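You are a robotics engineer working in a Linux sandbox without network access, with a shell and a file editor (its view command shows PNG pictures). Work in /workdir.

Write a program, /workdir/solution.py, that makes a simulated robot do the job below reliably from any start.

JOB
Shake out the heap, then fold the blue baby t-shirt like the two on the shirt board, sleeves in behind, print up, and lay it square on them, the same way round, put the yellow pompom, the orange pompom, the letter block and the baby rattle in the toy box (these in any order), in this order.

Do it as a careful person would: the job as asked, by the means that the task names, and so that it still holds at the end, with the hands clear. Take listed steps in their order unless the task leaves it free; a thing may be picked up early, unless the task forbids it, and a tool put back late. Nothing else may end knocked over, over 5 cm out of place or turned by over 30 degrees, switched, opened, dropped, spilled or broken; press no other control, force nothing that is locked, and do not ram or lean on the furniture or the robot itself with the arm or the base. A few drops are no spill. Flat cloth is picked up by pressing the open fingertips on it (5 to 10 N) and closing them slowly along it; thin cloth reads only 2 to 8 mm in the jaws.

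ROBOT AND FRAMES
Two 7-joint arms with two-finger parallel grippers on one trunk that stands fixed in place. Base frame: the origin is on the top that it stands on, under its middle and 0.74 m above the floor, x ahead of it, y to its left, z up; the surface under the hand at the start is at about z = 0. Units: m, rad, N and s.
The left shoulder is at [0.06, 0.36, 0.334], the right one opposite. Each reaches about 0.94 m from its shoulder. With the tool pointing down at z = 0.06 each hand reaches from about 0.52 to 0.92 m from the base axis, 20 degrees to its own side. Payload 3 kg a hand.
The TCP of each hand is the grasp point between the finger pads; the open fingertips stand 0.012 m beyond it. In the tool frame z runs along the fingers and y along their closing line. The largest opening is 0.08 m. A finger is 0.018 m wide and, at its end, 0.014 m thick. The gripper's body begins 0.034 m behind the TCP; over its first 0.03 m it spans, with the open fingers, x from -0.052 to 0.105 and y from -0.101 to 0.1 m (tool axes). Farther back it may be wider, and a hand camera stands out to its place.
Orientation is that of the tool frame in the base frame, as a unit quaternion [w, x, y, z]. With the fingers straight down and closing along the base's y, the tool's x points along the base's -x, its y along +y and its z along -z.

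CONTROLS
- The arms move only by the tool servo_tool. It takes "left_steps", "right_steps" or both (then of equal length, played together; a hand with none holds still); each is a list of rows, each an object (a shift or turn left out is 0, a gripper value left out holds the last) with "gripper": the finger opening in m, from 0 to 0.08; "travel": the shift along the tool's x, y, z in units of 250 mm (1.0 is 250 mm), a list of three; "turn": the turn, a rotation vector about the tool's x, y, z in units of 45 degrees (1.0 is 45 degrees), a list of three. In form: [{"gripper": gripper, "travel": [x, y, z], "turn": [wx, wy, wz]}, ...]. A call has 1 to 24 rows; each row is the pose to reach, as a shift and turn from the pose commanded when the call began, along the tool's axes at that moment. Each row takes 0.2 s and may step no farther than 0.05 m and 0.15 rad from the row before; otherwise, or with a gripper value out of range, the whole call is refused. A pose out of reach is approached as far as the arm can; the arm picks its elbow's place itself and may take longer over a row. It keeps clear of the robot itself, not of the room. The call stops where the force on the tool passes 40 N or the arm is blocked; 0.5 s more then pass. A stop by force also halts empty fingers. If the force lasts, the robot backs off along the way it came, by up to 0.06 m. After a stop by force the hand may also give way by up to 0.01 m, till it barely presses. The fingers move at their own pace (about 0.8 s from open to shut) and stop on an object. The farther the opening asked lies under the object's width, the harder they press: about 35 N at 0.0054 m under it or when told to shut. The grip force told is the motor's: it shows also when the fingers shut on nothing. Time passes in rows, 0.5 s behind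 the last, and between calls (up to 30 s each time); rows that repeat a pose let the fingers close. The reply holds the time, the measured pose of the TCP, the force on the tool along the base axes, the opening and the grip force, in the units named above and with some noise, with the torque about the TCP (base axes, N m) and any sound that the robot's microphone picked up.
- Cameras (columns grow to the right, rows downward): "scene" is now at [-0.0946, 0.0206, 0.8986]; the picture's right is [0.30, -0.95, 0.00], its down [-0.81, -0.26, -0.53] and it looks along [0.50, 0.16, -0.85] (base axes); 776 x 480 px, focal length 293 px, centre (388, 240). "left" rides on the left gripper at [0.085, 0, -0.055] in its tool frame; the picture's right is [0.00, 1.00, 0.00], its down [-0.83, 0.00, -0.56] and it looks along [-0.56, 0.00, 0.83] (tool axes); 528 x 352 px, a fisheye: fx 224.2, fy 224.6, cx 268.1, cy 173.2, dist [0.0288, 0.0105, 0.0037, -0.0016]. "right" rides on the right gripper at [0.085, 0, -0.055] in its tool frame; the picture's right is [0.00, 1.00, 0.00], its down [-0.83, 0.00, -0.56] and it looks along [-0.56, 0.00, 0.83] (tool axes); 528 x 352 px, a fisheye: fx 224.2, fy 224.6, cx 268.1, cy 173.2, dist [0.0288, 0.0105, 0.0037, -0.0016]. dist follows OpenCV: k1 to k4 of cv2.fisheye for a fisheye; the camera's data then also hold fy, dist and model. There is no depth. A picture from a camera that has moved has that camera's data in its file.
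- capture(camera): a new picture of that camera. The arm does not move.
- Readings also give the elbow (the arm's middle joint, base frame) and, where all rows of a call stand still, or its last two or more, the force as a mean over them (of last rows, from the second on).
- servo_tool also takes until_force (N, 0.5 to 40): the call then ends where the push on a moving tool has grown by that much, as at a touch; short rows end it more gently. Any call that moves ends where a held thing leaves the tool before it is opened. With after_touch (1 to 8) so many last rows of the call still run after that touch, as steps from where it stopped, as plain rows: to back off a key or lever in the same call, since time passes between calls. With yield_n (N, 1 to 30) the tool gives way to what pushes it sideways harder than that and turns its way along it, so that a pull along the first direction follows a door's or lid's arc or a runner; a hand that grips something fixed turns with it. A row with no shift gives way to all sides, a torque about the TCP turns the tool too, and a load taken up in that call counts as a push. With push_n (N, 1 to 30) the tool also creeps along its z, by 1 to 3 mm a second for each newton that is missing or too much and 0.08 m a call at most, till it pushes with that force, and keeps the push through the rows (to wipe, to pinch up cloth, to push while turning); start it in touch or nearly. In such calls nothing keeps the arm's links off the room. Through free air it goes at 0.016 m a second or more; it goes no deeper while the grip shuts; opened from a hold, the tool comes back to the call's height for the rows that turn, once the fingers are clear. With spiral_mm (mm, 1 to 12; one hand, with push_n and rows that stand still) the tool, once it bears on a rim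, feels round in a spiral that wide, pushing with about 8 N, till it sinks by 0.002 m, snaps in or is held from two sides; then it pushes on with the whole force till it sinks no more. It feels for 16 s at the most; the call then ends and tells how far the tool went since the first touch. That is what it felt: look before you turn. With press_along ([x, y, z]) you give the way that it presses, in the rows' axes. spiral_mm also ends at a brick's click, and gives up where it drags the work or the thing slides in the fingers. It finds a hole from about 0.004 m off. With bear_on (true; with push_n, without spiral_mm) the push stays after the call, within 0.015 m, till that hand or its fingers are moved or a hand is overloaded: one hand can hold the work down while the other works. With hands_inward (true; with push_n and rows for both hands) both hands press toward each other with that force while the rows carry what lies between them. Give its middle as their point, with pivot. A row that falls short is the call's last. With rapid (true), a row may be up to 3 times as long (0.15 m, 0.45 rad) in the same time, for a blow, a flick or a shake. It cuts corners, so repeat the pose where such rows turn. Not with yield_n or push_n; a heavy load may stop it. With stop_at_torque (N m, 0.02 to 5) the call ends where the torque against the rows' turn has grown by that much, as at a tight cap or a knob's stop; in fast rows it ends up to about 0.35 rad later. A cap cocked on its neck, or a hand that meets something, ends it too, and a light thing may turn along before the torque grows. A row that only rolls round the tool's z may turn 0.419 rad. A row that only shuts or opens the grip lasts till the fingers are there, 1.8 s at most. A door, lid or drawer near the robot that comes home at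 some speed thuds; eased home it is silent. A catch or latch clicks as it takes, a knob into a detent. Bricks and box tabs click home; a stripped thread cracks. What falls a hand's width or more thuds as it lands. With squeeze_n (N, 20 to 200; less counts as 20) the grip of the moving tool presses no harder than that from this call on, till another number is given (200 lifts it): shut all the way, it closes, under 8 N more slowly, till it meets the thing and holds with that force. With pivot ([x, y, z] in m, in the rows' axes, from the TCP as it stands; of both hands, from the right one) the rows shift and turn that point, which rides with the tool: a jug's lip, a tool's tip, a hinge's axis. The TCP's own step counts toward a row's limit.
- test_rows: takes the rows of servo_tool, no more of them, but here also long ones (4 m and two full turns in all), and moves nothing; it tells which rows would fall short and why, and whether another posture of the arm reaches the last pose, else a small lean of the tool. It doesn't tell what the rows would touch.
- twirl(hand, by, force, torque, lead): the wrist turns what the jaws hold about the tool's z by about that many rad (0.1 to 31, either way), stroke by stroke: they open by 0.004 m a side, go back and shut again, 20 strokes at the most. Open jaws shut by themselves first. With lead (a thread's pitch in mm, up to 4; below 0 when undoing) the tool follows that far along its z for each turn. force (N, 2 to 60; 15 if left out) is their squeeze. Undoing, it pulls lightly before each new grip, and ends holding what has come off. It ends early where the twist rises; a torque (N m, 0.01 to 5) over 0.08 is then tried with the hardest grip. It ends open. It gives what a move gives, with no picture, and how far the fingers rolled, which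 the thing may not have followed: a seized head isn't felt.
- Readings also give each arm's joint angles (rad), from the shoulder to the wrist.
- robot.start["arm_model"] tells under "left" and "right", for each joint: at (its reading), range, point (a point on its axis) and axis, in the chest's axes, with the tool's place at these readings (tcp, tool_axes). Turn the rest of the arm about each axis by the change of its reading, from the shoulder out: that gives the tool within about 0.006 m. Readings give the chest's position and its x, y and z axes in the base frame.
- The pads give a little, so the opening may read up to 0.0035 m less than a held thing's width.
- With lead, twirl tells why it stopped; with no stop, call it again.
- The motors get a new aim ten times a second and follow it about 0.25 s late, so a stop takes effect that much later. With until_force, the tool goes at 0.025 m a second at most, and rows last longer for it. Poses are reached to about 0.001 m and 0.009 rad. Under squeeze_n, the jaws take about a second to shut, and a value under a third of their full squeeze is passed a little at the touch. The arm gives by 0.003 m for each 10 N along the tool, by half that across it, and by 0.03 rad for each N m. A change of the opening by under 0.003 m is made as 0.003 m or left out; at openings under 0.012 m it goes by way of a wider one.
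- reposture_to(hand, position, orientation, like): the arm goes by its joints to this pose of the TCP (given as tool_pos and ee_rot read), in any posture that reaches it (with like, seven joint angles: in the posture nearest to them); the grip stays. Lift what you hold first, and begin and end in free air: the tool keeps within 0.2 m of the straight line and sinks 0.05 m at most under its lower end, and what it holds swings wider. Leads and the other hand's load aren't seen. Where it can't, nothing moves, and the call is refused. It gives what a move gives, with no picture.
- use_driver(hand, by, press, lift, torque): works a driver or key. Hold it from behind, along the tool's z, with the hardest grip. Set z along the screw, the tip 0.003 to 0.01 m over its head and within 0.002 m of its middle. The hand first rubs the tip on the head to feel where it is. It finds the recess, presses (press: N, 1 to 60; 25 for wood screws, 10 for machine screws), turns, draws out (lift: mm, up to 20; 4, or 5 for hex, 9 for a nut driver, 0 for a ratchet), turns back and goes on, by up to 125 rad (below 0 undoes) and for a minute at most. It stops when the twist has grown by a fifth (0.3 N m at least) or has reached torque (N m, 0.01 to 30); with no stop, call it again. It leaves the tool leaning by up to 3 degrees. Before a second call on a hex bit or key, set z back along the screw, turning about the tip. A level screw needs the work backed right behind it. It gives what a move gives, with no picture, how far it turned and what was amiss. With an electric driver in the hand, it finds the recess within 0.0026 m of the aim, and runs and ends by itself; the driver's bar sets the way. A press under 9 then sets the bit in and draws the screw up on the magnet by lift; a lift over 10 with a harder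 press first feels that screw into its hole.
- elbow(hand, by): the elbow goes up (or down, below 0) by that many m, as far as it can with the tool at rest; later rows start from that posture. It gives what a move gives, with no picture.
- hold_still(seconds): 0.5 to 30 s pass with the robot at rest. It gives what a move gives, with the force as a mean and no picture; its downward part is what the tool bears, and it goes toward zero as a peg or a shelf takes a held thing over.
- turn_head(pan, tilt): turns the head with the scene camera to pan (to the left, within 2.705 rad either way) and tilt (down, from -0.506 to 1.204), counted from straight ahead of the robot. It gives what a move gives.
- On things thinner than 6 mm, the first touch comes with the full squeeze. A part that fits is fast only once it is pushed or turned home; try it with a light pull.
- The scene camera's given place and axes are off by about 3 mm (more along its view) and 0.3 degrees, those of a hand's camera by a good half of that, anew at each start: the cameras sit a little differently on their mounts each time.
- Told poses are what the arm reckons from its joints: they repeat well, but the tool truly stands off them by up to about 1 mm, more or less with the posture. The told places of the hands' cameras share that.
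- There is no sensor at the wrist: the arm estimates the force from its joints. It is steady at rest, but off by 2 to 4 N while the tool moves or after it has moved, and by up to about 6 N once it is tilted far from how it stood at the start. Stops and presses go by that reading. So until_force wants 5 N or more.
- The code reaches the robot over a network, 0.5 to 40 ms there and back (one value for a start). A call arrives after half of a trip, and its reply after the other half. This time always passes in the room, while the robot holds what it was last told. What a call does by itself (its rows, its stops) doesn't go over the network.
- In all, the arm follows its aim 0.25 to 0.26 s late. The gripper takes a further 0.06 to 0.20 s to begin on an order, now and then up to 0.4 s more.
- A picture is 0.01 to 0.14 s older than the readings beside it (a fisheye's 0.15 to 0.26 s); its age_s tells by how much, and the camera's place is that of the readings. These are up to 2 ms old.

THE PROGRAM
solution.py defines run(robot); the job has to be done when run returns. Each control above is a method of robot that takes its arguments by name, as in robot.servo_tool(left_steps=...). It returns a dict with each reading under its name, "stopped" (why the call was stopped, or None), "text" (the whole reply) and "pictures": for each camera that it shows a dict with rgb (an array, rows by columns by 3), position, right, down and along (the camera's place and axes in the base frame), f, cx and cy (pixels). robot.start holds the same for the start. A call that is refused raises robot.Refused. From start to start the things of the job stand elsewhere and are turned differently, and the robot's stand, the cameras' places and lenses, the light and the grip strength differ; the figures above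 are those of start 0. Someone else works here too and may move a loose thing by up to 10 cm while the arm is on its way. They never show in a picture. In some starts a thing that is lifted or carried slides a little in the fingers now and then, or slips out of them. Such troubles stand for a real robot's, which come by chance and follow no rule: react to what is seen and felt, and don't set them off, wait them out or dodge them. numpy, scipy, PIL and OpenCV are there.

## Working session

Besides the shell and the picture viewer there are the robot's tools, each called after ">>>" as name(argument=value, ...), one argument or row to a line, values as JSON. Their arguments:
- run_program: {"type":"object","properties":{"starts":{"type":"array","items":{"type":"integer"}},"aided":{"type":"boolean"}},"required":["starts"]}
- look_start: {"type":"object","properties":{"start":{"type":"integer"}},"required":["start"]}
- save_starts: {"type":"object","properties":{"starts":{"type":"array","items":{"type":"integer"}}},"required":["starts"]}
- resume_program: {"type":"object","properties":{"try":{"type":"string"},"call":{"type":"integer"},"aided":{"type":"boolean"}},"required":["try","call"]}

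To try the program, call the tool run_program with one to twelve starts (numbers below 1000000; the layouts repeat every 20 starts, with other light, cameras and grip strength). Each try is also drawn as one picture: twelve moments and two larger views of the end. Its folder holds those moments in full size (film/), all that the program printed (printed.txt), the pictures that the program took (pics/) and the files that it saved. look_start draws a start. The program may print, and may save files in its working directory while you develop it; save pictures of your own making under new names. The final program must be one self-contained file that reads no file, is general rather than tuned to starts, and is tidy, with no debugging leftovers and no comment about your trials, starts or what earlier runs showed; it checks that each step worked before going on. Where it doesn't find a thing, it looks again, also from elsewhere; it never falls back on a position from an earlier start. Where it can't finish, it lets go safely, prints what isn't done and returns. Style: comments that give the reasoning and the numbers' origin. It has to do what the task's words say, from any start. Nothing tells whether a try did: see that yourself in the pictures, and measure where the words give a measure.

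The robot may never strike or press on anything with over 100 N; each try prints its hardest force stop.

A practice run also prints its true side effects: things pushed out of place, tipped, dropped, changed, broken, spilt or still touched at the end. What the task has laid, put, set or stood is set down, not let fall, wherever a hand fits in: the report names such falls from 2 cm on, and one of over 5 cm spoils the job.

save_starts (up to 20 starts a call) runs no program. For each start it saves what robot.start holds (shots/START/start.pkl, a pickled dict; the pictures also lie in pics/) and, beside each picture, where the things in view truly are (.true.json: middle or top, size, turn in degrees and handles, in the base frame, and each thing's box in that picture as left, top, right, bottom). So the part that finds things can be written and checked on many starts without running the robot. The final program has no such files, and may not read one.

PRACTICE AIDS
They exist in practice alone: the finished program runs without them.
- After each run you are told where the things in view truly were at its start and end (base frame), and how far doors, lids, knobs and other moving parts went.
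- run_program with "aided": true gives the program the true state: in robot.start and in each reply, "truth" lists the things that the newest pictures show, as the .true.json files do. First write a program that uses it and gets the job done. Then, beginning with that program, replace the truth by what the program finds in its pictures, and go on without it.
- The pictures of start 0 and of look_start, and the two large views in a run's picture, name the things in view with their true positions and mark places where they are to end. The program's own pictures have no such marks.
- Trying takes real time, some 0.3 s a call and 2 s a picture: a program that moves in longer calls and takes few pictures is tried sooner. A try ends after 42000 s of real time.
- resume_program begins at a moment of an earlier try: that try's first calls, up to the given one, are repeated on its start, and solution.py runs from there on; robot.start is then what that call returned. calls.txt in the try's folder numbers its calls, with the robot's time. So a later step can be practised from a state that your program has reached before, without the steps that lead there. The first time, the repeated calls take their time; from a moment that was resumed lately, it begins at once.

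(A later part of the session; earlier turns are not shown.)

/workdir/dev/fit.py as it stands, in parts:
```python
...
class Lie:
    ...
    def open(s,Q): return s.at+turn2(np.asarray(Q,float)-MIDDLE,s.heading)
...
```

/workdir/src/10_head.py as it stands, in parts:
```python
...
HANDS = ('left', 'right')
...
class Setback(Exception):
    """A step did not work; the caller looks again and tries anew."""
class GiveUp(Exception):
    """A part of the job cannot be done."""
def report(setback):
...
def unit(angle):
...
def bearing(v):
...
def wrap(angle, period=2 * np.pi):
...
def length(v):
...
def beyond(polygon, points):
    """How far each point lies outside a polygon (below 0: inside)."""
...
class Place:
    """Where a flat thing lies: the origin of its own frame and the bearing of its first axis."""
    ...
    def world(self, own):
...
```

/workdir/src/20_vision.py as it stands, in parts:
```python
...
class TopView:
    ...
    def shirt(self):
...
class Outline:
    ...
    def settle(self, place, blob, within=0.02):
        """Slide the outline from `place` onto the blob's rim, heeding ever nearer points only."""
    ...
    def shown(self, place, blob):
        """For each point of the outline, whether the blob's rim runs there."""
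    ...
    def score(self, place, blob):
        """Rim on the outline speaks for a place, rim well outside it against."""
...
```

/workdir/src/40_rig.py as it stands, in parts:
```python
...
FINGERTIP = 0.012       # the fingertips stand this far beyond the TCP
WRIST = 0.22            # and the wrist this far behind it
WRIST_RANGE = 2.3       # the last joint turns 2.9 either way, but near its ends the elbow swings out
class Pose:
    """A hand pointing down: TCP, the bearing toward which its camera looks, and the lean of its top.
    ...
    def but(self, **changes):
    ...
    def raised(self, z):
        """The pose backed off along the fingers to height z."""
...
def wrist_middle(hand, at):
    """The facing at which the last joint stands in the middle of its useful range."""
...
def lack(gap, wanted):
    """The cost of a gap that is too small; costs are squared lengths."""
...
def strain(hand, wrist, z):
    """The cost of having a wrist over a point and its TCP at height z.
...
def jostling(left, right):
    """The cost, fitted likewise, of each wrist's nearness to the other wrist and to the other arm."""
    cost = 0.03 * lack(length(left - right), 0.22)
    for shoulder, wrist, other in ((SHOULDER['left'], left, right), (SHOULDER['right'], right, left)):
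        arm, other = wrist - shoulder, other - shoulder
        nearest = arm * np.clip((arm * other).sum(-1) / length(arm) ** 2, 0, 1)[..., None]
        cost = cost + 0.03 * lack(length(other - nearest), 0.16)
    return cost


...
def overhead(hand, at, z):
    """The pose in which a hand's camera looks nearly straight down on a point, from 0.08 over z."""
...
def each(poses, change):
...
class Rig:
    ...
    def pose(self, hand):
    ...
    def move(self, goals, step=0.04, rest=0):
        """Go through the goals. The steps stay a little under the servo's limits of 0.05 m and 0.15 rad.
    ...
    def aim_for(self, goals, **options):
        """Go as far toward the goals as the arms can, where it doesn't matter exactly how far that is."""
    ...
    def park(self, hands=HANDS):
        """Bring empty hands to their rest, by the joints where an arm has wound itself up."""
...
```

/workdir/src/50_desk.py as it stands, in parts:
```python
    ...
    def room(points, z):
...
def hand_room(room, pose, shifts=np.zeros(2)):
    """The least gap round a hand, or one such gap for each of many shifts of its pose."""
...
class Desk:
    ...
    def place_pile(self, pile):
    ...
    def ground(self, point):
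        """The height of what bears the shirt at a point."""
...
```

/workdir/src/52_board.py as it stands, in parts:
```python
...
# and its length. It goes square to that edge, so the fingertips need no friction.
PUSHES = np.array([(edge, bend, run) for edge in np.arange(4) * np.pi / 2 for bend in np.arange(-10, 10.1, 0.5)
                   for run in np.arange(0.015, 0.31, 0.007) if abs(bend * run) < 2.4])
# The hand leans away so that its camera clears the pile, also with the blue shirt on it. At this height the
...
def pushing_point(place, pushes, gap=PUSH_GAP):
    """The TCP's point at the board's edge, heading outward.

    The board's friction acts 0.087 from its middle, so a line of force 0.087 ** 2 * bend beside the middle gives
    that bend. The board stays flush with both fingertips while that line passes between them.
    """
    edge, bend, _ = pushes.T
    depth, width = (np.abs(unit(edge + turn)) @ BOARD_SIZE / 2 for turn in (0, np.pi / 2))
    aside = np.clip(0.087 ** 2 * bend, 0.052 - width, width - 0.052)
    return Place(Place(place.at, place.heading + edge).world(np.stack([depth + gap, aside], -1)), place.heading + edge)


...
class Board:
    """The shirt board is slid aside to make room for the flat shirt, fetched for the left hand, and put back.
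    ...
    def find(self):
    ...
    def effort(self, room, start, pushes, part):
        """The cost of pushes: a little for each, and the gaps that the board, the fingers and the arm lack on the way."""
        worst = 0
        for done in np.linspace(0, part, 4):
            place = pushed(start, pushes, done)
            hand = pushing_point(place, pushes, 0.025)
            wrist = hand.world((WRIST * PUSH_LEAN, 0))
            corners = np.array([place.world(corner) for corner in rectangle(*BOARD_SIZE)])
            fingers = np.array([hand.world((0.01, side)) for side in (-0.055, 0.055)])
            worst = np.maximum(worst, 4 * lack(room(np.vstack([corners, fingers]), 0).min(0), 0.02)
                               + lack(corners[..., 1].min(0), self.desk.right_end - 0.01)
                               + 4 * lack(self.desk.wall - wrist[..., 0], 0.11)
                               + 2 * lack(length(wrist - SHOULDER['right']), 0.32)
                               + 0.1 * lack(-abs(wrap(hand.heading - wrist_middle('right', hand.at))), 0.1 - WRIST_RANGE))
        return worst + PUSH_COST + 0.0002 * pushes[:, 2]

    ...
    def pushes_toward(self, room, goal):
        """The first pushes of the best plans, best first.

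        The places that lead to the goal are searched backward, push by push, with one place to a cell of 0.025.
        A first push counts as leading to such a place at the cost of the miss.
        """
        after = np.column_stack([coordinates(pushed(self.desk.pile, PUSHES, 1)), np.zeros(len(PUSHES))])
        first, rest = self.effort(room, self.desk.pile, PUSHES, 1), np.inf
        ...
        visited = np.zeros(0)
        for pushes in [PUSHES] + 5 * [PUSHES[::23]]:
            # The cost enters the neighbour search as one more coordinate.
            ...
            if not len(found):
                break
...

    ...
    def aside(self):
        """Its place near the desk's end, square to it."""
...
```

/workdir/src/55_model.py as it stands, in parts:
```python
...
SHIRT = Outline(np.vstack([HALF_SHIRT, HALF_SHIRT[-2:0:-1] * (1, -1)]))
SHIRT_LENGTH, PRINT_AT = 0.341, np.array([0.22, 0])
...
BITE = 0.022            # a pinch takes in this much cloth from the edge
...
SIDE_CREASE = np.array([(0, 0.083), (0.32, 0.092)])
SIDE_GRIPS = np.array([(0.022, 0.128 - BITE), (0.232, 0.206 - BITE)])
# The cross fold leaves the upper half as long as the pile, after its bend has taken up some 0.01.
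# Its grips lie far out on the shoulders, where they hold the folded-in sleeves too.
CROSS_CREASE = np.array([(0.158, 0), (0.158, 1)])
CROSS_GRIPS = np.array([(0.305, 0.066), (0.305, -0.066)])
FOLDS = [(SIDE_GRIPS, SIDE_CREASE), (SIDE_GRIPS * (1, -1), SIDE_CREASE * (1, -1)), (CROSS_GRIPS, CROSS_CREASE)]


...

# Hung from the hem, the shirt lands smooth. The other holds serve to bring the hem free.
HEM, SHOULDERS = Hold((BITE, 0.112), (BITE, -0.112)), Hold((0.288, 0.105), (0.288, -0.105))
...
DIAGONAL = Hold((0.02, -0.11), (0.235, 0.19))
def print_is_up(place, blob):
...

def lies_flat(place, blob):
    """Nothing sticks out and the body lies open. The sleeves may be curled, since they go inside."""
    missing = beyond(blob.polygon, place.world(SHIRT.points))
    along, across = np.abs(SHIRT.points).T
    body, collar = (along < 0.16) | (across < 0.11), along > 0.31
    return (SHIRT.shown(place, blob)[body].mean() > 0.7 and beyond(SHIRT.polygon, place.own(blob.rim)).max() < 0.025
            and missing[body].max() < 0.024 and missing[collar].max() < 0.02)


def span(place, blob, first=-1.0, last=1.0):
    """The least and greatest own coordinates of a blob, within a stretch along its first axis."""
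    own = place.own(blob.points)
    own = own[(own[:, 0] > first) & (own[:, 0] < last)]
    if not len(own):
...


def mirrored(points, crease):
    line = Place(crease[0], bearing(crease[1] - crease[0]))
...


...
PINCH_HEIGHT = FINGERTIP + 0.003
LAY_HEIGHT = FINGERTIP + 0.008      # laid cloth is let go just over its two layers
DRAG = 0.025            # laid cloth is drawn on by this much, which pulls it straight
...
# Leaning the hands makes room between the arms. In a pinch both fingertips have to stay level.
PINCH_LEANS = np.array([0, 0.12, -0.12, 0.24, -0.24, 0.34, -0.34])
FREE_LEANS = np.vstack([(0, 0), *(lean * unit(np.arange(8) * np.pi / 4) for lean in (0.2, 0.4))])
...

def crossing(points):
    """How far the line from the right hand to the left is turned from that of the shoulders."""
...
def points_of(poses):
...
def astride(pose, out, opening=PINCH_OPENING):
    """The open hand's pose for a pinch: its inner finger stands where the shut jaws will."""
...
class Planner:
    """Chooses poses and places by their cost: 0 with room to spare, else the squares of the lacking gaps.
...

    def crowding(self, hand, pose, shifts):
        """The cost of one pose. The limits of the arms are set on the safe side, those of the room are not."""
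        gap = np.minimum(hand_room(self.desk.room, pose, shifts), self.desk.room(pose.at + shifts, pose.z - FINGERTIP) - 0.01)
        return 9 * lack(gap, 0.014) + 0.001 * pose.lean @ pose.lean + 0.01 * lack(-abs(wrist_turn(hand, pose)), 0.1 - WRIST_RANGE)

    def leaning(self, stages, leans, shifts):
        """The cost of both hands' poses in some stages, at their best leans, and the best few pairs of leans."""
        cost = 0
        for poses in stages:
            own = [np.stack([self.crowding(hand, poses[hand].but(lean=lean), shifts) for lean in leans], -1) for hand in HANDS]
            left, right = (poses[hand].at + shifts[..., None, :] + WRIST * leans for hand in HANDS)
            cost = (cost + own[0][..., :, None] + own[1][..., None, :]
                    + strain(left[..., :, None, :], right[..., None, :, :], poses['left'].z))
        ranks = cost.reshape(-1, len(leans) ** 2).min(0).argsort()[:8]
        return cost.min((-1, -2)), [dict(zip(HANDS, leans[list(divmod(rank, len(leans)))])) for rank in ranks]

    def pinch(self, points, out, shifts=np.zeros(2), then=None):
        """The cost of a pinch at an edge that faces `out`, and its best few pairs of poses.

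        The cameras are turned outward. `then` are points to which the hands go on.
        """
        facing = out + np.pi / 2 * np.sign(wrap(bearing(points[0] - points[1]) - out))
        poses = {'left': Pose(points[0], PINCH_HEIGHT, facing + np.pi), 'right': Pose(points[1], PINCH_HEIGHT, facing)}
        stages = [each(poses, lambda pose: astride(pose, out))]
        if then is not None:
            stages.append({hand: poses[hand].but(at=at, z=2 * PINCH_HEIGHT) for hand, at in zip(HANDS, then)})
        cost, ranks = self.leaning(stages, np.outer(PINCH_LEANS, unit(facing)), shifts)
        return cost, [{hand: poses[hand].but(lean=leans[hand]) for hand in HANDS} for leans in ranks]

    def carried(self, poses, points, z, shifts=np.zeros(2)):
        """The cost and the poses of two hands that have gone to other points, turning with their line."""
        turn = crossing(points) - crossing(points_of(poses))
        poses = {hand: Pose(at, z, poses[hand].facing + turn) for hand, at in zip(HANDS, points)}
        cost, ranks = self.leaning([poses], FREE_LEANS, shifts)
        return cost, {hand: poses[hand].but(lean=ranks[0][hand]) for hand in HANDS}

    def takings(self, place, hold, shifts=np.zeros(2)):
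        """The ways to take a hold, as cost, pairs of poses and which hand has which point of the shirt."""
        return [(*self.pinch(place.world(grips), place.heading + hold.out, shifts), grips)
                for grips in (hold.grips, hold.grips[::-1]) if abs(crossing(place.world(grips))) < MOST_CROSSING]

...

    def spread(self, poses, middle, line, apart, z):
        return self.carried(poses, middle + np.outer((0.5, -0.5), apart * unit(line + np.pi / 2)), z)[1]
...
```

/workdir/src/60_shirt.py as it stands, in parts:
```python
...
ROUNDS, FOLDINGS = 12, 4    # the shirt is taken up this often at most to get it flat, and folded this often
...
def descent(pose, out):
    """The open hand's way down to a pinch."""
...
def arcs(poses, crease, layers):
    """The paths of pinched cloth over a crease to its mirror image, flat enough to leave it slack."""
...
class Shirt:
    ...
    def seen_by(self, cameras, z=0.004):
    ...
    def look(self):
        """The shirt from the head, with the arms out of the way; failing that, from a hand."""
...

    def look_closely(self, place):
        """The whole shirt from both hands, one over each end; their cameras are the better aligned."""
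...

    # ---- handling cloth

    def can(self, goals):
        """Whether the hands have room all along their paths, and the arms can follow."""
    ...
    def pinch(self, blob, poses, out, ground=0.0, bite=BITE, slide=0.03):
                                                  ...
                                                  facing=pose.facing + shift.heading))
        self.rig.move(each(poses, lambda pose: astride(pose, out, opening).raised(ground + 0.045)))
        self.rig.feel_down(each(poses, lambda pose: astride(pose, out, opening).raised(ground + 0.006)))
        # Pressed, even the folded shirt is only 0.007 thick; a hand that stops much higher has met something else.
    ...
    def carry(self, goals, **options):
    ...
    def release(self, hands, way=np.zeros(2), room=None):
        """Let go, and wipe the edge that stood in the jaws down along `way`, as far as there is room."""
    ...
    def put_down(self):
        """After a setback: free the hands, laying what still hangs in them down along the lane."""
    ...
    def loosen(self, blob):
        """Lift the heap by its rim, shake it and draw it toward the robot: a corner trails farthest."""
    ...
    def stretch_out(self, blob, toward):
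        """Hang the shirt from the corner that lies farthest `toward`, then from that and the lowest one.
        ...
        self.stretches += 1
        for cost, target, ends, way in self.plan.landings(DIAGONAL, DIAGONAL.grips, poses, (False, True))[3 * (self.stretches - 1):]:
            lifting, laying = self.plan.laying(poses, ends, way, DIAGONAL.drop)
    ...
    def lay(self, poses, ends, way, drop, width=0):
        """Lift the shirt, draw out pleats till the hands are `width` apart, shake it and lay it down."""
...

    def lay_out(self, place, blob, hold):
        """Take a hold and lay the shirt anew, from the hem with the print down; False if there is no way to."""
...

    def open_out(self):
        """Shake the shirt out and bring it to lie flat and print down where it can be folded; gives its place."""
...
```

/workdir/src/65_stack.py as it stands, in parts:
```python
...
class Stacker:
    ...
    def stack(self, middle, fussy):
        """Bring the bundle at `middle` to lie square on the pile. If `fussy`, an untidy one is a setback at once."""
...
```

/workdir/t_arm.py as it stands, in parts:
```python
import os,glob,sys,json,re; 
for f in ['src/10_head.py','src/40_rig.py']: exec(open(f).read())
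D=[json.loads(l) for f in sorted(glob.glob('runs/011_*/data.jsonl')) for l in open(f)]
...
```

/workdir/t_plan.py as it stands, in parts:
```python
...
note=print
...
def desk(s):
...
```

View /workdir/pics/a.png

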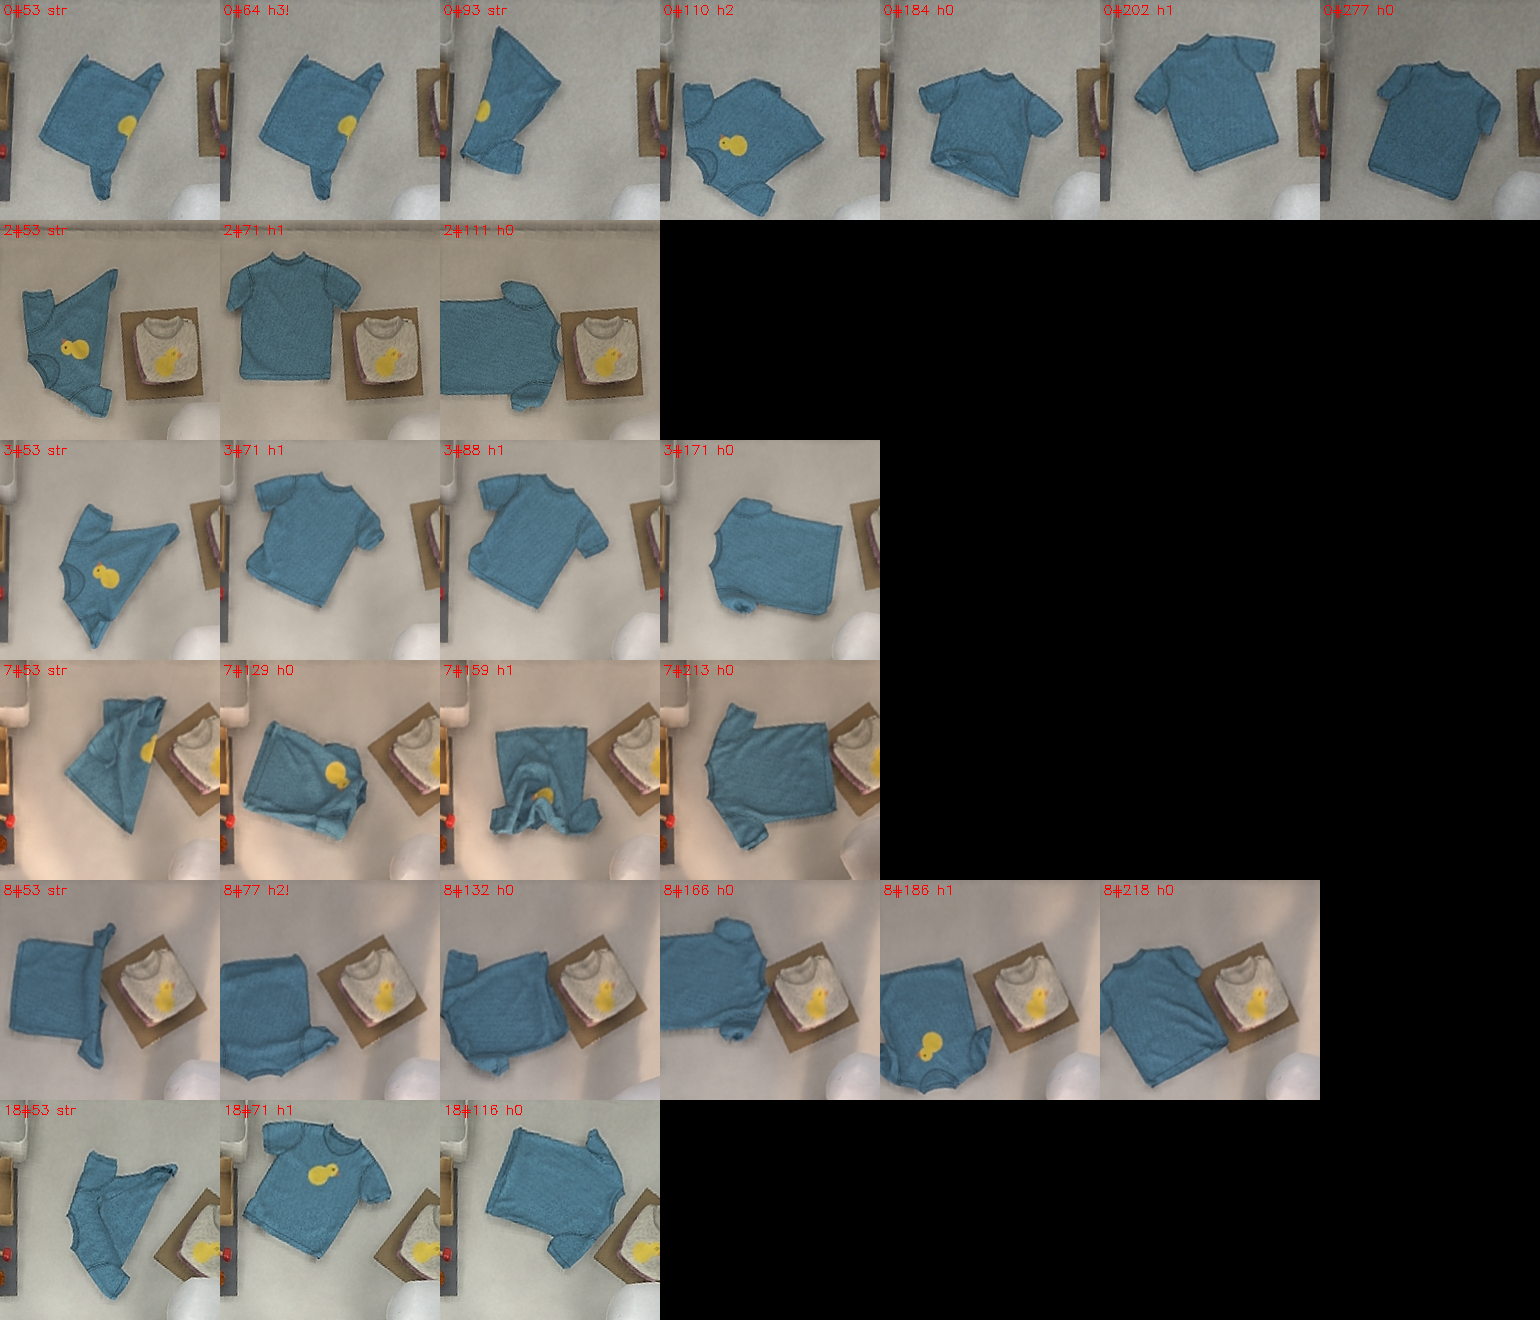

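```bash
cd /workdir; for s in 3 18 8 2 7; do echo "== $s"; grep -v 'test:\|truth' runs/027_start$s/log.txt | grep -B9 '^SETBACK' | tail -10 | cut -c1-210; done; echo; grep -v 'test:\|truth' runs/027_start8/log.txt | grep -m1 -B8 '^SETBACK' | cut -c1-200
```

```text
== 3
   #176 pic left
   #177 pic right
   #187 [3022s t=221.7] 12 l:[0.378,0.36,0.299] Fz-1 w40.5 e0.63 r:[0.419,-0.521,0.3] Fz0 w39.8 e0.65  
fold leans [0.0, 0.24]
   #195 [3050s t=226.4] 15 l:[0.26,-0.034,0.161] Fz-1 w40.5 e0.65 r:[0.307,-0.333,0.168] Fz2 w39.8 e0.40  SHORT
   #196 [3054s t=227.2] 7 l:[0.257,-0.046,0.157] Fz-1 w40.5 e0.65 r:[0.307,-0.333,0.168] Fz2 w39.8 e0.40  SHORT
   #197 [3058s t=228.6] 7 l:[0.253,-0.052,0.156] Fz-1 w40.5 e0.65 r:[0.307,-0.333,0.168] Fz2 w39.8 e0.40  SHORT
   #198 [3062s t=229.6] 7 l:[0.254,-0.054,0.155] Fz-0 w40.5 e0.65 r:[0.307,-0.333,0.168] Fz2 w39.8 e0.40  SHORT
   #199 [3065s t=230.3] 7 l:[0.253,-0.055,0.155] Fz-0 w40.5 e0.65 r:[0.307,-0.333,0.168] Fz3 w39.8 e0.40  SHORT
SETBACK the hands did not get where they were sent: None
== 18
   #153 pic right
side -1 edges [0.084 0.078 0.078 0.081 0.088] length [-0.006  0.332]
strip -0.005659848758486702 0.33211875476954145 -0.08743901592039004 0.09014481017198862
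fold leans [0.0, -0.12]
   #156 [3142s t=211.9] 14 l:[0.475,-0.207,0.208] Fz0 w46.4 e0.55 r:[0.51,-0.378,0.199] Fz-1 w45.6 e0.41  SHORT
   #157 [3150s t=214.4] 15 l:[0.419,-0.299,0.163] Fz1 w46.4 e0.49 r:[0.537,-0.388,0.16] Fz-3 w45.6 e0.38  SHORT
   #158 [3153s t=215.1] 6 l:[0.419,-0.3,0.163] Fz1 w46.4 e0.49 r:[0.537,-0.388,0.16] Fz-3 w45.6 e0.38  SHORT
   #159 [3155s t=215.8] 6 l:[0.418,-0.302,0.161] Fz2 w46.4 e0.48 r:[0.538,-0.389,0.157] Fz-2 w45.6 e0.38  SHORT
   #160 [3157s t=216.6] 6 l:[0.417,-0.303,0.161] Fz2 w46.4 e0.48 r:[0.539,-0.389,0.156] Fz-2 w45.6 e0.38  SHORT
SETBACK the hands did not get where they were sent: None
== 8
open_out: area 0.0908 shown 0.78 flat True up False holds [0, 1, 2] cost 0.088 at [ 0.392 -0.061] 27.0
   #224 [4106s t=313.5] 16 l:[0.517,0.003,0.271] Fz2 w40.0 e0.63 r:[0.258,-0.13,0.271] Fz1 w39.7 e0.59  
   #225 pic left
   #226 pic right
fold leans [0.0, 0.12]
   #228 [4114s t=315.9] 8 l:[0.347,0.141,0.141] Fz-0 w40.0 e0.66 r:[0.216,-0.022,0.14] Fz-0 w39.7 e0.65  
   #229 pic left
   #230 pic right
   #231 [4124s t=317.6] 3 l:[0.364,0.141,0.048] Fz2 w40.0 e0.62 r:[0.209,-0.036,0.047] Fz1 w39.7 e0.62 stopped in row 3 (left hand): the force on the tool passed its limit at 59 N (the readings are from after t
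SETBACK the hands did not get where they were sent: stopped in row 3 (left hand): the force on the tool passed its limit at 59 N (the readings are from after the stop); the commanded pose is now the measured on
== 2
side -1 edges [0.075 0.078 0.079 0.079 0.085] length [-0.007  0.334]
strip -0.007029229933424689 0.3341790034615494 -0.084509936637965 0.07263579312474476
fold leans [0.0, -0.12]
   #150 [2913s t=204.7] 14 l:[0.477,-0.203,0.14] Fz-0 w46.1 e0.48 r:[0.332,-0.208,0.139] Fz0 w45.6 e0.60  
   #151 pic left
   #152 pic right
   #153 [2922s t=206.9] 3 l:[0.478,-0.204,0.046] Fz0 w46.1 e0.35 r:[0.343,-0.205,0.057] Fz0 w45.6 e0.59  SHORT
   #154 [2926s t=208.3] 1 l:[0.478,-0.204,0.046] Fz1 w46.1 e0.35 r:[0.345,-0.204,0.045] Fz0 w45.6 e0.50  
   #155 [2931s t=209.3] 4 until_force l:[0.478,-0.204,0.036] Fz1 w46.1 e0.35 r:[0.345,-0.204,0.045] Fz-0 w45.6 e0.49  SHORT
SETBACK a hand did not get down to the cloth
== 7
   #235 pic left
   #236 pic right
side 1 edges [0.084 0.087 0.085 0.087 0.09 ] length [-0.001  0.334]
fold leans [-0.24, 0.12]
   #240 [3625s t=263.2] 8 l:[0.64,-0.081,0.14] Fz-0 w40.0 e0.51 r:[0.588,-0.314,0.139] Fz-2 w40.5 e0.54  
   #241 pic left
   #242 pic right
   #243 [3631s t=264.5] 3 l:[0.633,-0.094,0.045] Fz-0 w40.0 e0.46 r:[0.584,-0.328,0.045] Fz-0 w40.5 e0.49  
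   #244 [3635s t=265.9] 4 until_force l:[0.633,-0.096,0.034] Fz0 w40.0 e0.45 r:[0.584,-0.329,0.034] Fz-2 w40.5 e0.48 stopped in row 2 (left hand): the force on the tool changed by as much as was asked; the comm
SETBACK a hand did not get down to the cloth

   #63 [1718s t=106.1] 24 l:[0.44,0.192,0.489] Fz-1 w3.4 e0.65 r:[0.292,0.037,0.488] Fz1 w3.3 e0.65  
   #64 [1773s t=108.1] 5 l:[0.373,0.251,0.489] Fz1 w3.4 e0.63 r:[0.167,0.176,0.49] Fz0 w3.2 e0.65  
   #65 [1810s t=109.7] 5 rapid l:[0.373,0.251,0.491] Fz0 w3.4 e0.63 r:[0.167,0.175,0.49] Fz-1 w3.2 e0.65  
   #66 [1953s t=115.6] 20 l:[0.503,-0.096,0.07] Fz0 w3.4 e0.29 r:[0.298,-0.18,0.062] Fz1 w3.2 e0.64  SHORT
   #67 [1972s t=116.4] 5 l:[0.503,-0.096,0.07] Fz1 w3.4 e0.29 r:[0.302,-0.188,0.055] Fz1 w3.2 e0.64  SHORT
   #68 [1990s t=117.1] 5 l:[0.503,-0.096,0.07] Fz0 w3.4 e0.29 r:[0.303,-0.192,0.051] Fz0 w3.2 e0.64  SHORT
   #69 [2011s t=117.8] 5 l:[0.504,-0.096,0.07] Fz0 w3.4 e0.29 r:[0.304,-0.194,0.049] Fz1 w3.2 e0.64  SHORT
   #70 [2033s t=118.6] 5 l:[0.504,-0.096,0.07] Fz0 w3.4 e0.29 r:[0.304,-0.195,0.049] Fz2 w3.2 e0.64  SHORT
SETBACK the hands did not get where they were sent: None
```

```bash
cd /workdir; python3 - <<'E'
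def sub(f,a,b):
    s=open(f).read(); assert s.count(a)==1,(f,a,s.count(a)); open(f,'w').write(s.replace(a,b))
def cut(f,a,b,new):
    s=open(f).read(); i=s.index(a); j=len(s) if b is None else s.index(b,i); open(f,'w').write(s[:i]+new+s[j:])
B='src/52_board.py'
sub(B,"np.arange(-10, 10.1, 0.5)","np.arange(-5.5, 5.6, 0.5)")
sub(B," if abs(bend * run) < 2.4])","])")
sub(B,"acts 0.087 from its middle, so a line of force 0.087 ** 2 * bend","acts at its corners, so a line of force about 0.125 ** 2 * bend")
sub(B,"np.clip(0.087 ** 2 * bend","np.clip(0.125 ** 2 * bend")
sub(B,"PUSHES[::23]","PUSHES[::13]")
sub(B,"self.desk.right_end - 0.01)\n","self.desk.right_end - 0.01) + lack(place.at[..., 0], 0.33)\n")
sub('src/40_rig.py',"""    cost = 0.03 * lack(length(left - right), 0.22)""","""    cost = 0.05 * lack(length(left - right), 0.26)""")
M='src/55_model.py'
cut(M,"SIDE_GRIPS = np","# The cross fold leaves","SIDE_GRIPS = np.array([(0.232, 0.206 - BITE), (0.022, 0.128 - BITE)])     # the sleeve and the hem's corner\n")
sub(M,"FOLDS = [(SIDE_GRIPS, SIDE_CREASE), (SIDE_GRIPS * (1, -1), SIDE_CREASE * (1, -1)), (CROSS_GRIPS, CROSS_CREASE)]\n","")
sub(M,"# Hung from the hem, the shirt lands smooth. The other holds serve to bring the hem free.","# Hung from the shoulders, the shirt lands with open sleeves; hung from the hem, with a smooth body. The holds\n# by a side serve to bring those two free.")
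cut(M,"def lies_flat","def span(",'''def lies_flat(place, blob):
    """Nothing sticks out and the body lies open.

    The sleeves go inside, so they may be curled, as long as one that is tucked under stays outside the crease.
    """
    missing, rim = beyond(blob.polygon, place.world(SHIRT.points)), place.own(blob.rim)
    along, across = np.abs(SHIRT.points).T
    body, collar, sleeves = (along < 0.16) | (across < 0.11), along > 0.31, rim[rim[:, 0] > 0.16, 1]
    return (SHIRT.shown(place, blob)[body].mean() > 0.7 and beyond(SHIRT.polygon, rim).max() < 0.025
            and missing[body].max() < 0.024 and missing[collar].max() < 0.02 and min(sleeves.max(), -sleeves.min()) > 0.148)


''')
cut(M,"PINCH_LEANS = ","def crossing",'''PINCH_LEANS = np.array([0, 0.12, -0.12, 0.24, -0.24, 0.32, -0.32])
FREE_LEANS = np.vstack([(0, 0), *(lean * unit(np.arange(8) * np.pi / 4) for lean in (0.2, 0.4))])
MOST_CROSSING = 1.8     # beyond this the arms would have to cross
ROUND_COST = 0.05 ** 2  # what it is worth to be spared taking the shirt up once more


''')
cut(M,"    def crowding(","    def spread(",'''    def crowding(self, hand, pose, shifts):
        """The cost of one pose. The limits of the arms are set on the safe side, those of the room are not."""
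        at = pose.at + shifts
        gap = np.minimum(hand_room(self.desk.room, pose, shifts), self.desk.room(at, pose.z - FINGERTIP) - 0.01)
        return (9 * lack(gap, 0.014) + strain(hand, at + WRIST * pose.lean, pose.z) + 0.0005 * pose.lean @ pose.lean
                + 0.01 * lack(WRIST_RANGE - 0.1, np.abs(wrap(pose.facing - wrist_middle(hand, at)))))

    def leaning(self, stages, leans, shifts):
        """The cost of both hands' poses in some stages, at their best leans, and the best few pairs of leans."""
        cost = 0
        for poses in stages:
            own = [np.stack([self.crowding(hand, poses[hand].but(lean=lean), shifts) for lean in leans], -1) for hand in HANDS]
            left, right = (poses[hand].at + shifts[..., None, :] + WRIST * leans for hand in HANDS)
            cost = (cost + own[0][..., :, None] + own[1][..., None, :] + jostling(left[..., :, None, :], right[..., None, :, :])
                    + 0.002 * lack(0.6, abs(crossing(points_of(poses)))))
        ranks = cost.reshape(-1, len(leans) ** 2).min(0).argsort()[:8]
        return cost.min((-1, -2)), [dict(zip(HANDS, leans[list(divmod(rank, len(leans)))])) for rank in ranks]

    def pinch(self, points, out, shifts=np.zeros(2), ground=0.0, then=()):
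        """The cost of a pinch at an edge that faces `out`, and its best few pairs of poses.

        The cameras are turned outward. `then` lists the points and heights to which the hands go on.
        """
        facing = out + np.pi / 2 * np.sign(wrap(bearing(points[0] - points[1]) - out))
        poses = {hand: Pose(at, ground + PINCH_HEIGHT, facing + turn) for hand, at, turn in zip(HANDS, points, (np.pi, 0))}
        stages = [each(poses, lambda pose: astride(pose, out))]
        stages += [{hand: poses[hand].but(at=at, z=z) for hand, at in zip(HANDS, later)} for later, z in then]
        cost, ranks = self.leaning(stages, np.outer(PINCH_LEANS, unit(facing)), shifts)
        return cost, [{hand: poses[hand].but(lean=leans[hand]) for hand in HANDS} for leans in ranks]

    def carried(self, poses, points, z, shifts=np.zeros(2)):
        """The cost and the poses of two hands that have gone to other points, turning with their line."""
        turn = crossing(points) - crossing(points_of(poses))
        poses = {hand: Pose(at, z, poses[hand].facing + turn) for hand, at in zip(HANDS, points)}
        cost, ranks = self.leaning([poses], FREE_LEANS, shifts)
        return cost, {hand: poses[hand].but(lean=ranks[0][hand]) for hand in HANDS}

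    def takings(self, place, hold, shifts=np.zeros(2)):
        """The ways to take a hold, as cost, pairs of poses and which hand has which point of the shirt."""
        return [(*self.pinch(place.world(grips), place.heading + hold.out, shifts), grips)
                for grips in (hold.grips, hold.grips[::-1]) if abs(crossing(place.world(grips))) < MOST_CROSSING]

    def taking(self, place, hold, shifts):
        return np.min([taking[0] for taking in self.takings(place, hold, shifts)], 0)

    def fold(self, grips, crease, shifts=np.zeros(2)):
        """The cost, the best few poses and the outward bearing for carrying points over a crease.

        One point is taken by the right hand, which reaches both sides of the shirt.
        """
        out = bearing(grips[0] - mirrored(grips[0], crease))
        if len(grips) == 1:
            poses = [Pose(grips[0], PINCH_HEIGHT, facing, lean=lean * unit(facing))
                     for facing in (out - np.pi / 2, out + np.pi / 2) for lean in PINCH_LEANS]
            costs = np.array([self.crowding('right', astride(pose, out), shifts) for pose in poses])
            return costs.min(0), [{'right': poses[k]} for k in costs.reshape(len(poses), -1).min(1).argsort()[:8]], out
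        ways = [self.pinch(points, out, shifts, then=[(mirrored(points, crease), 2 * PINCH_HEIGHT)])
                for points in (grips, grips[::-1]) if abs(crossing(points)) < MOST_CROSSING]
        return np.min([way[0] for way in ways], 0), min(ways, key=lambda way: way[0].min())[1], out

    def overlap(self, points, shifts, wanted):
        return lack(self.desk.room(points + shifts[..., None, :], 0.002).min(-1), wanted)

    def landings(self, hold, grips, poses, up=None):
        """Where to lay a held shirt, best first, as cost, place, the hands' last points and their way.

        If it will lie print down, which `up` (how it lay) tells, it has to be easy to fold there; else to take again.
        """
        xs, ys = np.arange(0.34, 0.56, 0.02), self.desk.lane + np.arange(-0.18, 0.05, 0.01)
        middles, found = np.stack(np.meshgrid(xs, ys), -1).reshape(-1, 2), []
        following = HEM if hold is SHOULDERS else SHOULDERS
        for flip, heading in itertools.product((False, True), np.radians(np.arange(0, 360, 10))):
            place, face = Place(-SHIRT_LENGTH / 2 * unit(heading), heading), -1 if flip else 1
            ends, way = place.world(grips * (1, face)), unit(heading + face * hold.out)
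            if abs(crossing(ends)) > MOST_CROSSING:
                continue
            lies = [place]
            if hold is DIAGONAL:
                # It isn't known which hand has the sleeve, so the mirror image is as likely.
                lies.append(Place(mirrored(place.at, ends.mean(0) + np.outer((0, 1), way)), 2 * bearing(way) - heading))
            cost = 0
            for lie in lies:
                cloth = lie.world(SHIRT.points[::3])
                cloth = cloth[(cloth - ends[0]) @ way < 0.03]
                cost += (self.overlap(cloth, middles, 0.015) + self.overlap(cloth, middles - DRAG * way, 0.005)
                         + 0.001 * self.overlap(cloth, middles, 0.1)) / len(lies)
                if flip == up:
                    cost += sum(self.fold(*fold, middles)[0] for fold in folds(lie)) + 0.2 * self.taking(lie, following, middles)
                else:
                    cost += (ROUND_COST + self.taking(lie, following, middles)) / len(lies)
            cost += self.carried(poses, ends - (hold.drop + 2 * DRAG) * way, hold.drop + 0.1, middles)[0]
            cost += self.carried(poses, ends, LAY_HEIGHT, middles)[0]
            best = middles[cost.argmin()]
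            found.append((cost.min(), Place(place.at + best, heading), ends + best, way))
        return sorted(found, key=lambda landing: landing[0])

''')
sub(M,"def mirrored(points, crease):",'''def folds(place):
    """The grips and creases of all folds of a shirt that lies flat at a place."""
    return [(place.world(CROSS_GRIPS), place.world(CROSS_CREASE)),
            *((place.world([grip * (1, side)]), place.world(SIDE_CREASE * (1, side))) for side in (1, -1) for grip in SIDE_GRIPS)]


def mirrored(points, crease):''')
S='src/60_shirt.py'
cut(S,"    def look_closely(","    # ---- handling cloth",'''    def look_closely(self, middle, z):
        """The whole shirt from the right hand's camera, which is better aligned than the head's."""
        for higher in (0, 0.04):
            self.rig.aim_for({'right': overhead('right', middle, self.desk.ground(middle) + z + higher)}, rest=1)
            blob = self.seen_by(['right'], self.desk.ground(middle) + 0.008)
            if blob.whole and length(blob.centre - middle) < 0.06:
                return blob
            middle = blob.centre
        raise Setback('the shirt is not where it was left')

''')
sub(S,'''        self.rig.move(each(poses, lambda pose: astride(pose, out, opening).raised(ground + 0.045)))
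''','''        if any(hand_room(self.desk.room, astride(pose, out, opening)) < -0.005 for pose in poses.values()):
            raise Setback('there is no room for the hand at the edge of the shirt')
        self.rig.move(each(poses, lambda pose: astride(pose, out, opening).raised(ground + 0.045)))
''')
sub(S,"self.plan.landings(DIAGONAL, DIAGONAL.grips, poses, (False, True))","self.plan.landings(DIAGONAL, DIAGONAL.grips, poses)")
cut(S,"    def lay_out(",None,'''    def options(self, place, blob, hold):
        """The ways to take a hold and lay the shirt anew, as cost, poses and landing."""
        up, out = print_is_up(place, blob) if hold in (HEM, SHOULDERS) else None, place.heading + hold.out
        for cost, ranked, grips in self.plan.takings(place, hold):
            for poses in itertools.islice((poses for poses in ranked if self.can(each(poses, lambda pose: descent(pose, out)))), 1):
                for more, *landing in self.plan.landings(hold, grips, poses, up)[:12]:
                    yield cost + more, poses, out, *landing

    def choose(self, places, blob, handicaps):
        """The best hold that shows and that the arms can take and lay down, with its poses and landing; or None."""
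        options = [(cost + handicap, hold, *rest) for hold, handicap in handicaps.items()
                   if (place := hold.find(places, blob)) for cost, *rest in self.options(place, blob, hold)]
        for cost, hold, poses, out, target, ends, way in sorted(options, key=lambda option: option[0]):
            lifting, laying = self.plan.laying(poses, ends, way, hold.drop)
            if self.can({hand: descent(poses[hand], out) + lifting[hand] + laying[hand] for hand in HANDS}):
                note('lay_out', HOLDS.index(hold), 'to', target.world((0.17, 0)), np.degrees(target.heading).round(), 'cost', np.sqrt(cost).round(3), 'best', np.sqrt(min(o[0] for o in options)).round(3), 'crossing', np.degrees([crossing(points_of(poses)), crossing(ends)]).round())
                return hold, poses, out, ends, way
        return None

    def ready(self, place, blob):
        return lies_flat(place, blob) and not print_is_up(place, blob)

    def open_out(self):
        """Shake the shirt out and bring it to lie flat and print down where it can be folded; gives place and look."""
        taken, failed = [], []
        for _ in range(ROUNDS):
            try:
                blob = self.look()
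                places = SHIRT.find(blob)
                place, flat = places[0], lies_flat(places[0], blob)
                # A fold across the shirt lets either end match the outline, so close rivals count too.
                places = [rival for rival in places if SHIRT.score(rival, blob) > 0.55 * SHIRT.score(place, blob)]
                note('open_out: area', round(blob.area, 4), 'shown', SHIRT.shown(place, blob).mean().round(2), 'flat', flat, 'up', print_is_up(place, blob), 'holds', [HOLDS.index(h) for h in HOLDS if h.find(places, blob)], 'at', place.world((0.17, 0)), np.degrees(place.heading).round())
                if self.shaken and blob.area > 0.08 and not print_is_up(place, blob):
                    close = self.look_closely(blob.centre, 0.42)
                    settled = SHIRT.settle(place, close)
                    flat = lies_flat(settled, close)
                    note('close: flat', flat, 'area', round(close.area, 4), settled.world((0.17, 0)), np.degrees(settled.heading).round(1), 'costs', [np.sqrt(self.plan.fold(*f)[0]).round(3).item() for f in folds(settled)])
                    self.rig.park()
                    if flat and all(self.way_to_fold(*fold) for fold in folds(settled)):
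                        return settled, close
                # Even folded twice the shirt covers more than this.
                heaped, choice = not self.shaken or blob.area < 0.035, None
                if not heaped and len(taken) < 5:
                    # A hold that has just left the shirt rumpled yields to the other; a failed one isn't tried again.
                    handicaps = {hold: ROUND_COST * (0.3 * (hold is HEM) + 1.5 * ([hold] == taken[-1:] and not flat))
                                 for hold in HOLDS if hold not in failed}
                    choice = self.choose(places, blob, handicaps)
                if choice:
                    hold, poses, out, ends, way = choice
                    failed.append(hold)
                    self.lay(self.pinch(blob, poses, out)[0], ends, way, hold.drop, length(ends[0] - ends[1]))
                    taken.append(hold)
                else:
                    taken = []
                    if heaped:
                        self.loosen(blob)
                        blob = self.look()
                    self.stretch_out(blob, 0 if heaped else np.pi / 2)
                failed = []
            except Setback as setback:
                report(setback)
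                self.put_down()
        raise GiveUp('the shirt could not be laid out flat')

    # ---- folding

    def way_to_fold(self, grips, crease):
        """The best poses from which the arms can carry points over a crease, or None."""
        _, ranked, out = self.plan.fold(grips, crease)
        for poses in ranked:
            over = arcs(poses, crease, 3)
            if self.can({hand: descent(pose, out) + over[hand] for hand, pose in poses.items()}):
                return poses, out
        return None

    def turn_over(self, blob, grips, crease, layers, bite, slide):
        way = self.way_to_fold(grips, crease)
        if way is None:
            self.rig.park()
            way = self.way_to_fold(grips, crease)
        if way is None:
            raise Setback('the arms cannot make the next fold where the shirt lies')
        note('fold leans', [round(float(p.lean @ unit(p.facing)), 2) for p in way[0].values()])
        poses, corrected = self.pinch(blob, *way, bite=bite, slide=slide)
        self.carry(arcs(poses, corrected(crease), layers), step=0.03)
        self.release(list(poses), -unit(way[1]))

    def fold_side(self, place, blob, side, layers):
        """Turn a side in, first its sleeve, then its corner of the hem, then whatever still stands out."""
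        stretches = [(0.17, 0.32), (0.012, 0.03)]
        if (side + 2 * LANE) % 4 == 1: stretches.reverse()  # dev
        for first, last in [*stretches, *3 * [(0.012, 0.32)], (0, 0)]:
            rim = place.own(blob.rim) * (1, side)
            over = rim[:, 1] - np.interp(rim[:, 0], *SIDE_CREASE.T)
            note('side', side, 'edges', np.array([rim[(rim[:, 0] > a) & (rim[:, 0] < a + 0.04), 1].max(initial=0) for a in np.arange(0, 0.3, 0.04)]), place.world((0.17, 0)), np.degrees(place.heading).round(1))
            if over.max() < 0.011:
                return place, blob
            over[(rim[:, 0] < first) | (rim[:, 0] > last)] = 0
            if over.max() >= 0.011:
                bite = min(BITE, 0.55 * over.max())
                grip = (rim[over.argmax()] - (0, bite)) * (1, side)
                self.turn_over(blob, place.world([grip]), place.world(SIDE_CREASE * (1, side)), layers, bite, 0.01)
                blob = self.look_closely(place.world((SHIRT_LENGTH / 2, 0)), 0.42)
                place = SHIRT.settle(place, blob, within=0.012)
        raise Setback('a side of the shirt did not fold in straight')

    def fold(self):
        """Fold both sides in behind, then the collar down over the hem, which turns the print up; gives the middle."""
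        place, blob = self.open_out()
        for layers, side in enumerate((1, -1), 2):
            place, blob = self.fold_side(place, blob, side, layers)
        hem, collar = span(place, blob)[:, 0]
        low, high = span(place, blob, collar - 0.08, collar - 0.04)[:, 1]
        note('strip', hem, collar, low, high)
        grips = [(collar - SHIRT_LENGTH + CROSS_GRIPS[0, 0], side) for side in (high - 0.014, low + 0.014)]
        crease = CROSS_CREASE + ((hem + collar - SHIRT_LENGTH) / 2, 0)
        self.rig.park()
        self.turn_over(blob, place.world(grips), place.world(crease), 4, 0.028, 0)
        return place.world((hem + 0.075, 0))
''')
cut(S,"    def ready(","    def open_out(","")
E
cat > dev/t_land.py <<'E'
exec(open('/workdir/t_plan.py').read().split("if __name__")[0])
fmt=lambda c,p:f'{np.sqrt(c)*1000:3.0f} {p.world((0.17,0))[0]:.2f},{p.world((0.17,0))[1]:5.2f} {np.degrees(p.heading):3.0f}'
for s in map(int,sys.argv[1:]):
    d=desk(s); d.place_pile(Board(None,d).aside()); P=Planner(d); t=time.time(); out=f'{s:2d} by {d.box.at[1]:.2f} w {d.wall:.2f}'
    poses={'left':Pose((0.3,d.lane+0.22),0.36,0.9-np.pi/2),'right':Pose((0.6,d.lane-0.02),0.36,0.9)}
    c,p,e,w=P.landings(DIAGONAL,DIAGONAL.grips,poses)[0]; out+=' str '+fmt(c-ROUND_COST,p)+f' way {np.degrees(bearing(w)):4.0f}'
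    for hold in (SHOULDERS,HEM):
        p0=Place((0.28,d.lane-0.05),0); c,ranked,grips=P.takings(p0,hold)[0]
        for up in (False,True):
            c,q,e,w=P.landings(hold,grips,ranked[0],up)[0]
            out+=f' |{"SH"[hold is HEM]}{int(up)} '+fmt(c,q)+' f'+','.join(f'{np.sqrt(P.fold(*f)[0])*1000:.0f}' for f in folds(q))
    print(out,round(time.time()-t,1),flush=True)
E
python3 dev/t_land.py 0 2 3 5 7 8 11 16 18
```

```text
 0 by 0.17 w 0.78 str   5 0.42,-0.20 330 way -174 |S0  17 0.48,-0.25  20 f13,0,3,0,3 |S1  18 0.42,-0.21 210 f16,3,0,0,5 |H0  18 0.42,-0.18  30 f15,0,5,0,3 |H1  16 0.48,-0.24 200 f13,3,0,0,0 34.1
 2 by 0.26 w 0.73 str   7 0.56,-0.16 220 way    4 |S0  18 0.44,-0.12  40 f14,0,1,0,0 |S1  18 0.40,-0.14 220 f14,0,0,2,0 |H0  19 0.40,-0.12  40 f14,0,3,0,0 |H1  17 0.44,-0.13 210 f13,0,0,0,0 31.6
 3 by 0.18 w 0.77 str   5 0.42,-0.19 330 way -174 |S0  16 0.48,-0.24  20 f13,0,2,0,3 |S1  17 0.42,-0.21 210 f15,3,0,0,0 |H0  18 0.42,-0.19  30 f15,0,5,0,3 |H1  16 0.48,-0.21 210 f13,0,0,0,0 31.6
 5 by 0.15 w 0.72 str   7 0.56,-0.27 220 way    4 |S0  35 0.46,-0.22  40 f28,5,7,8,0 |S1  43 0.40,-0.24 220 f40,0,0,3,0 |H0  49 0.40,-0.20  40 f41,0,13,0,0 |H1  29 0.42,-0.24 200 f22,10,0,0,2 29.2
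 7 by 0.17 w 0.77 str   5 0.42,-0.20 330 way -174 |S0  16 0.48,-0.26  20 f13,0,3,0,3 |S1  23 0.42,-0.23 210 f20,3,0,0,0 |H0  23 0.42,-0.22  30 f18,0,7,0,3 |H1  18 0.48,-0.25 190 f14,24,0,0,0 34.0
 8 by 0.23 w 0.78 str   5 0.42,-0.13 330 way -174 |S0  15 0.46,-0.16  30 f13,0,0,0,0 |S1  16 0.42,-0.16 210 f14,3,0,0,0 |H0  17 0.42,-0.13  30 f15,0,0,0,3 |H1  15 0.48,-0.15 210 f13,0,0,0,0 32.2
11 by 0.12 w 0.78 str   5 0.56,-0.29 220 way    4 |S0  17 0.48,-0.30  10 f13,0,3,0,1 |S1  19 0.44,-0.26 200 f15,3,0,0,0 |H0  20 0.44,-0.23  30 f15,0,6,0,0 |H1  15 0.48,-0.26 200 f13,3,0,0,0 28.5
16 by 0.20 w 0.78 str   5 0.42,-0.16 330 way -174 |S0  15 0.50,-0.21  30 f13,0,0,0,3 |S1  16 0.42,-0.19 210 f14,0,0,0,0 |H0  17 0.44,-0.18  30 f13,0,3,0,0 |H1  15 0.48,-0.18 210 f13,0,0,0,0 22.2
18 by 0.15 w 0.78 str   5 0.42,-0.21 330 way -174 |S0  16 0.50,-0.26  30 f13,0,3,0,3 |S1  18 0.44,-0.23 210 f14,0,0,0,0 |H0  18 0.44,-0.22  30 f13,0,5,0,0 |H1  15 0.48,-0.26 200 f13,3,0,0,0 21.2
```

```bash
cd /workdir; sed -n '/def fold_side/,$p' src/60_shirt.py | head -5; grep -n "def fold\b\|def fold(" src/*.py; sed -n 1,60p src/70_toys.py
```

```text
    def fold_side(self, place, blob, side, layers):
        """Turn a side in, first its sleeve, then its corner of the hem, then whatever still stands out."""
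        stretches = [(0.17, 0.32), (0.012, 0.03)]
        if (side + 2 * LANE) % 4 == 1: stretches.reverse()  # dev
        for first, last in [*stretches, *3 * [(0.012, 0.32)], (0, 0)]:
src/55_model.py:183:    def fold(self, grips, crease, shifts=np.zeros(2)):
src/60_shirt.py:357:    def fold(self):


# ---------------------------------------------------------------- the toys

# Where each toy goes in the box (its axes) and the bearing along which the jaws close there. The
# fingers then have room beside every toy in turn; the pompoms, which roll, come last.
SLOTS = {RATTLE: ((0, -0.042), np.pi / 2), BLOCK: ((-0.008, 0.058), 0),
         YELLOW: ((0.04, 0.018), np.pi / 2), ORANGE: ((-0.04, 0.018), np.pi / 2)}
BOX_INSIDE = BOX_SIZE - 0.006
CARRY_HEIGHT = 0.105    # a held toy hangs up to 0.03 under the TCP and has to clear the rim
RELEASE = 0.013         # the jaws open this much wider than a toy's unsqueezed width to let it go
LEANS = (0, -0.15, 0.15, -0.3, 0.3, -0.45, 0.45)    # about the closing line, so both fingertips stay level


def ease(pose):
    """How easy a pose is for the right arm, on the scale of a gap in m.

    Its wrist, 0.25 up the tool, is best 0.22 or more from the left shoulder and within 0.76 of its own.
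    """
    wrist = pose.at + 0.25 * pose.lean
    excess = max(0.22 - length(wrist - SHOULDER['left']), 0) + max(length(wrist - SHOULDER['right']) - 0.76, 0)
    return -0.1 * excess - 0.008 * length(pose.lean) - 0.001 * abs(wrist_turn('right', pose))


def footprint(toy, flare):
    """Points round a held toy and the fingers, with y along the closing line; fingers thicken upward."""
    fingers = edge_points(rectangle(0.018, toy.width + RELEASE + 2 * flare), 0.009)[0]
    if toy in (YELLOW, ORANGE):
        return np.vstack([fingers, toy.sides[0] / 2 * unit(np.arange(12) * np.pi / 6)])
    return np.vstack([fingers, edge_points(rectangle(*toy.sides), 0.009)[0]])


def gap_to_toys(points, toys):
    gaps = [length(points - place.at) - toy.sides[0] / 2 if toy in (YELLOW, ORANGE) else gap_to(place, toy.sides, points)
            for toy, place in toys.items()]
    return np.min([np.ones(points.shape[:-1]), *gaps], 0).min(-1)


class Toys:
    """The right hand carries the toys, since they lie too near the left arm's foot. The left one watches."""

    def __init__(self, rig, desk):
        self.rig, self.desk, self.box = rig, desk, desk.box
        self.places, self.set_down = {}, {}

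    def in_box(self, place):
        return gap_to(self.box, BOX_INSIDE, place.at) < 0

    def ground(self, place):
        if self.in_box(place):
            return BOX_FLOOR
        return TOY_BOARD_TOP if gap_to(self.desk.toy_board, (0.35, 0.2), place.at) < 0 else 0.0

    def overview(self, shift):
        """Find the box and the toys from the right hand; the other cameras fill in what it misses."""
        self.rig.move({'right': Pose(self.box.at + (-0.09, -0.15) + shift, 0.34, np.pi / 2),
                       'left': Pose(self.box.at + (-0.03, 0.33), 0.4, -np.pi / 2, lean=(0, 0.25))}, rest=1)
        box, self.places = None, {}
        for camera in ('right', 'left', 'scene'):
            pictures = [self.rig.picture(camera)]
```

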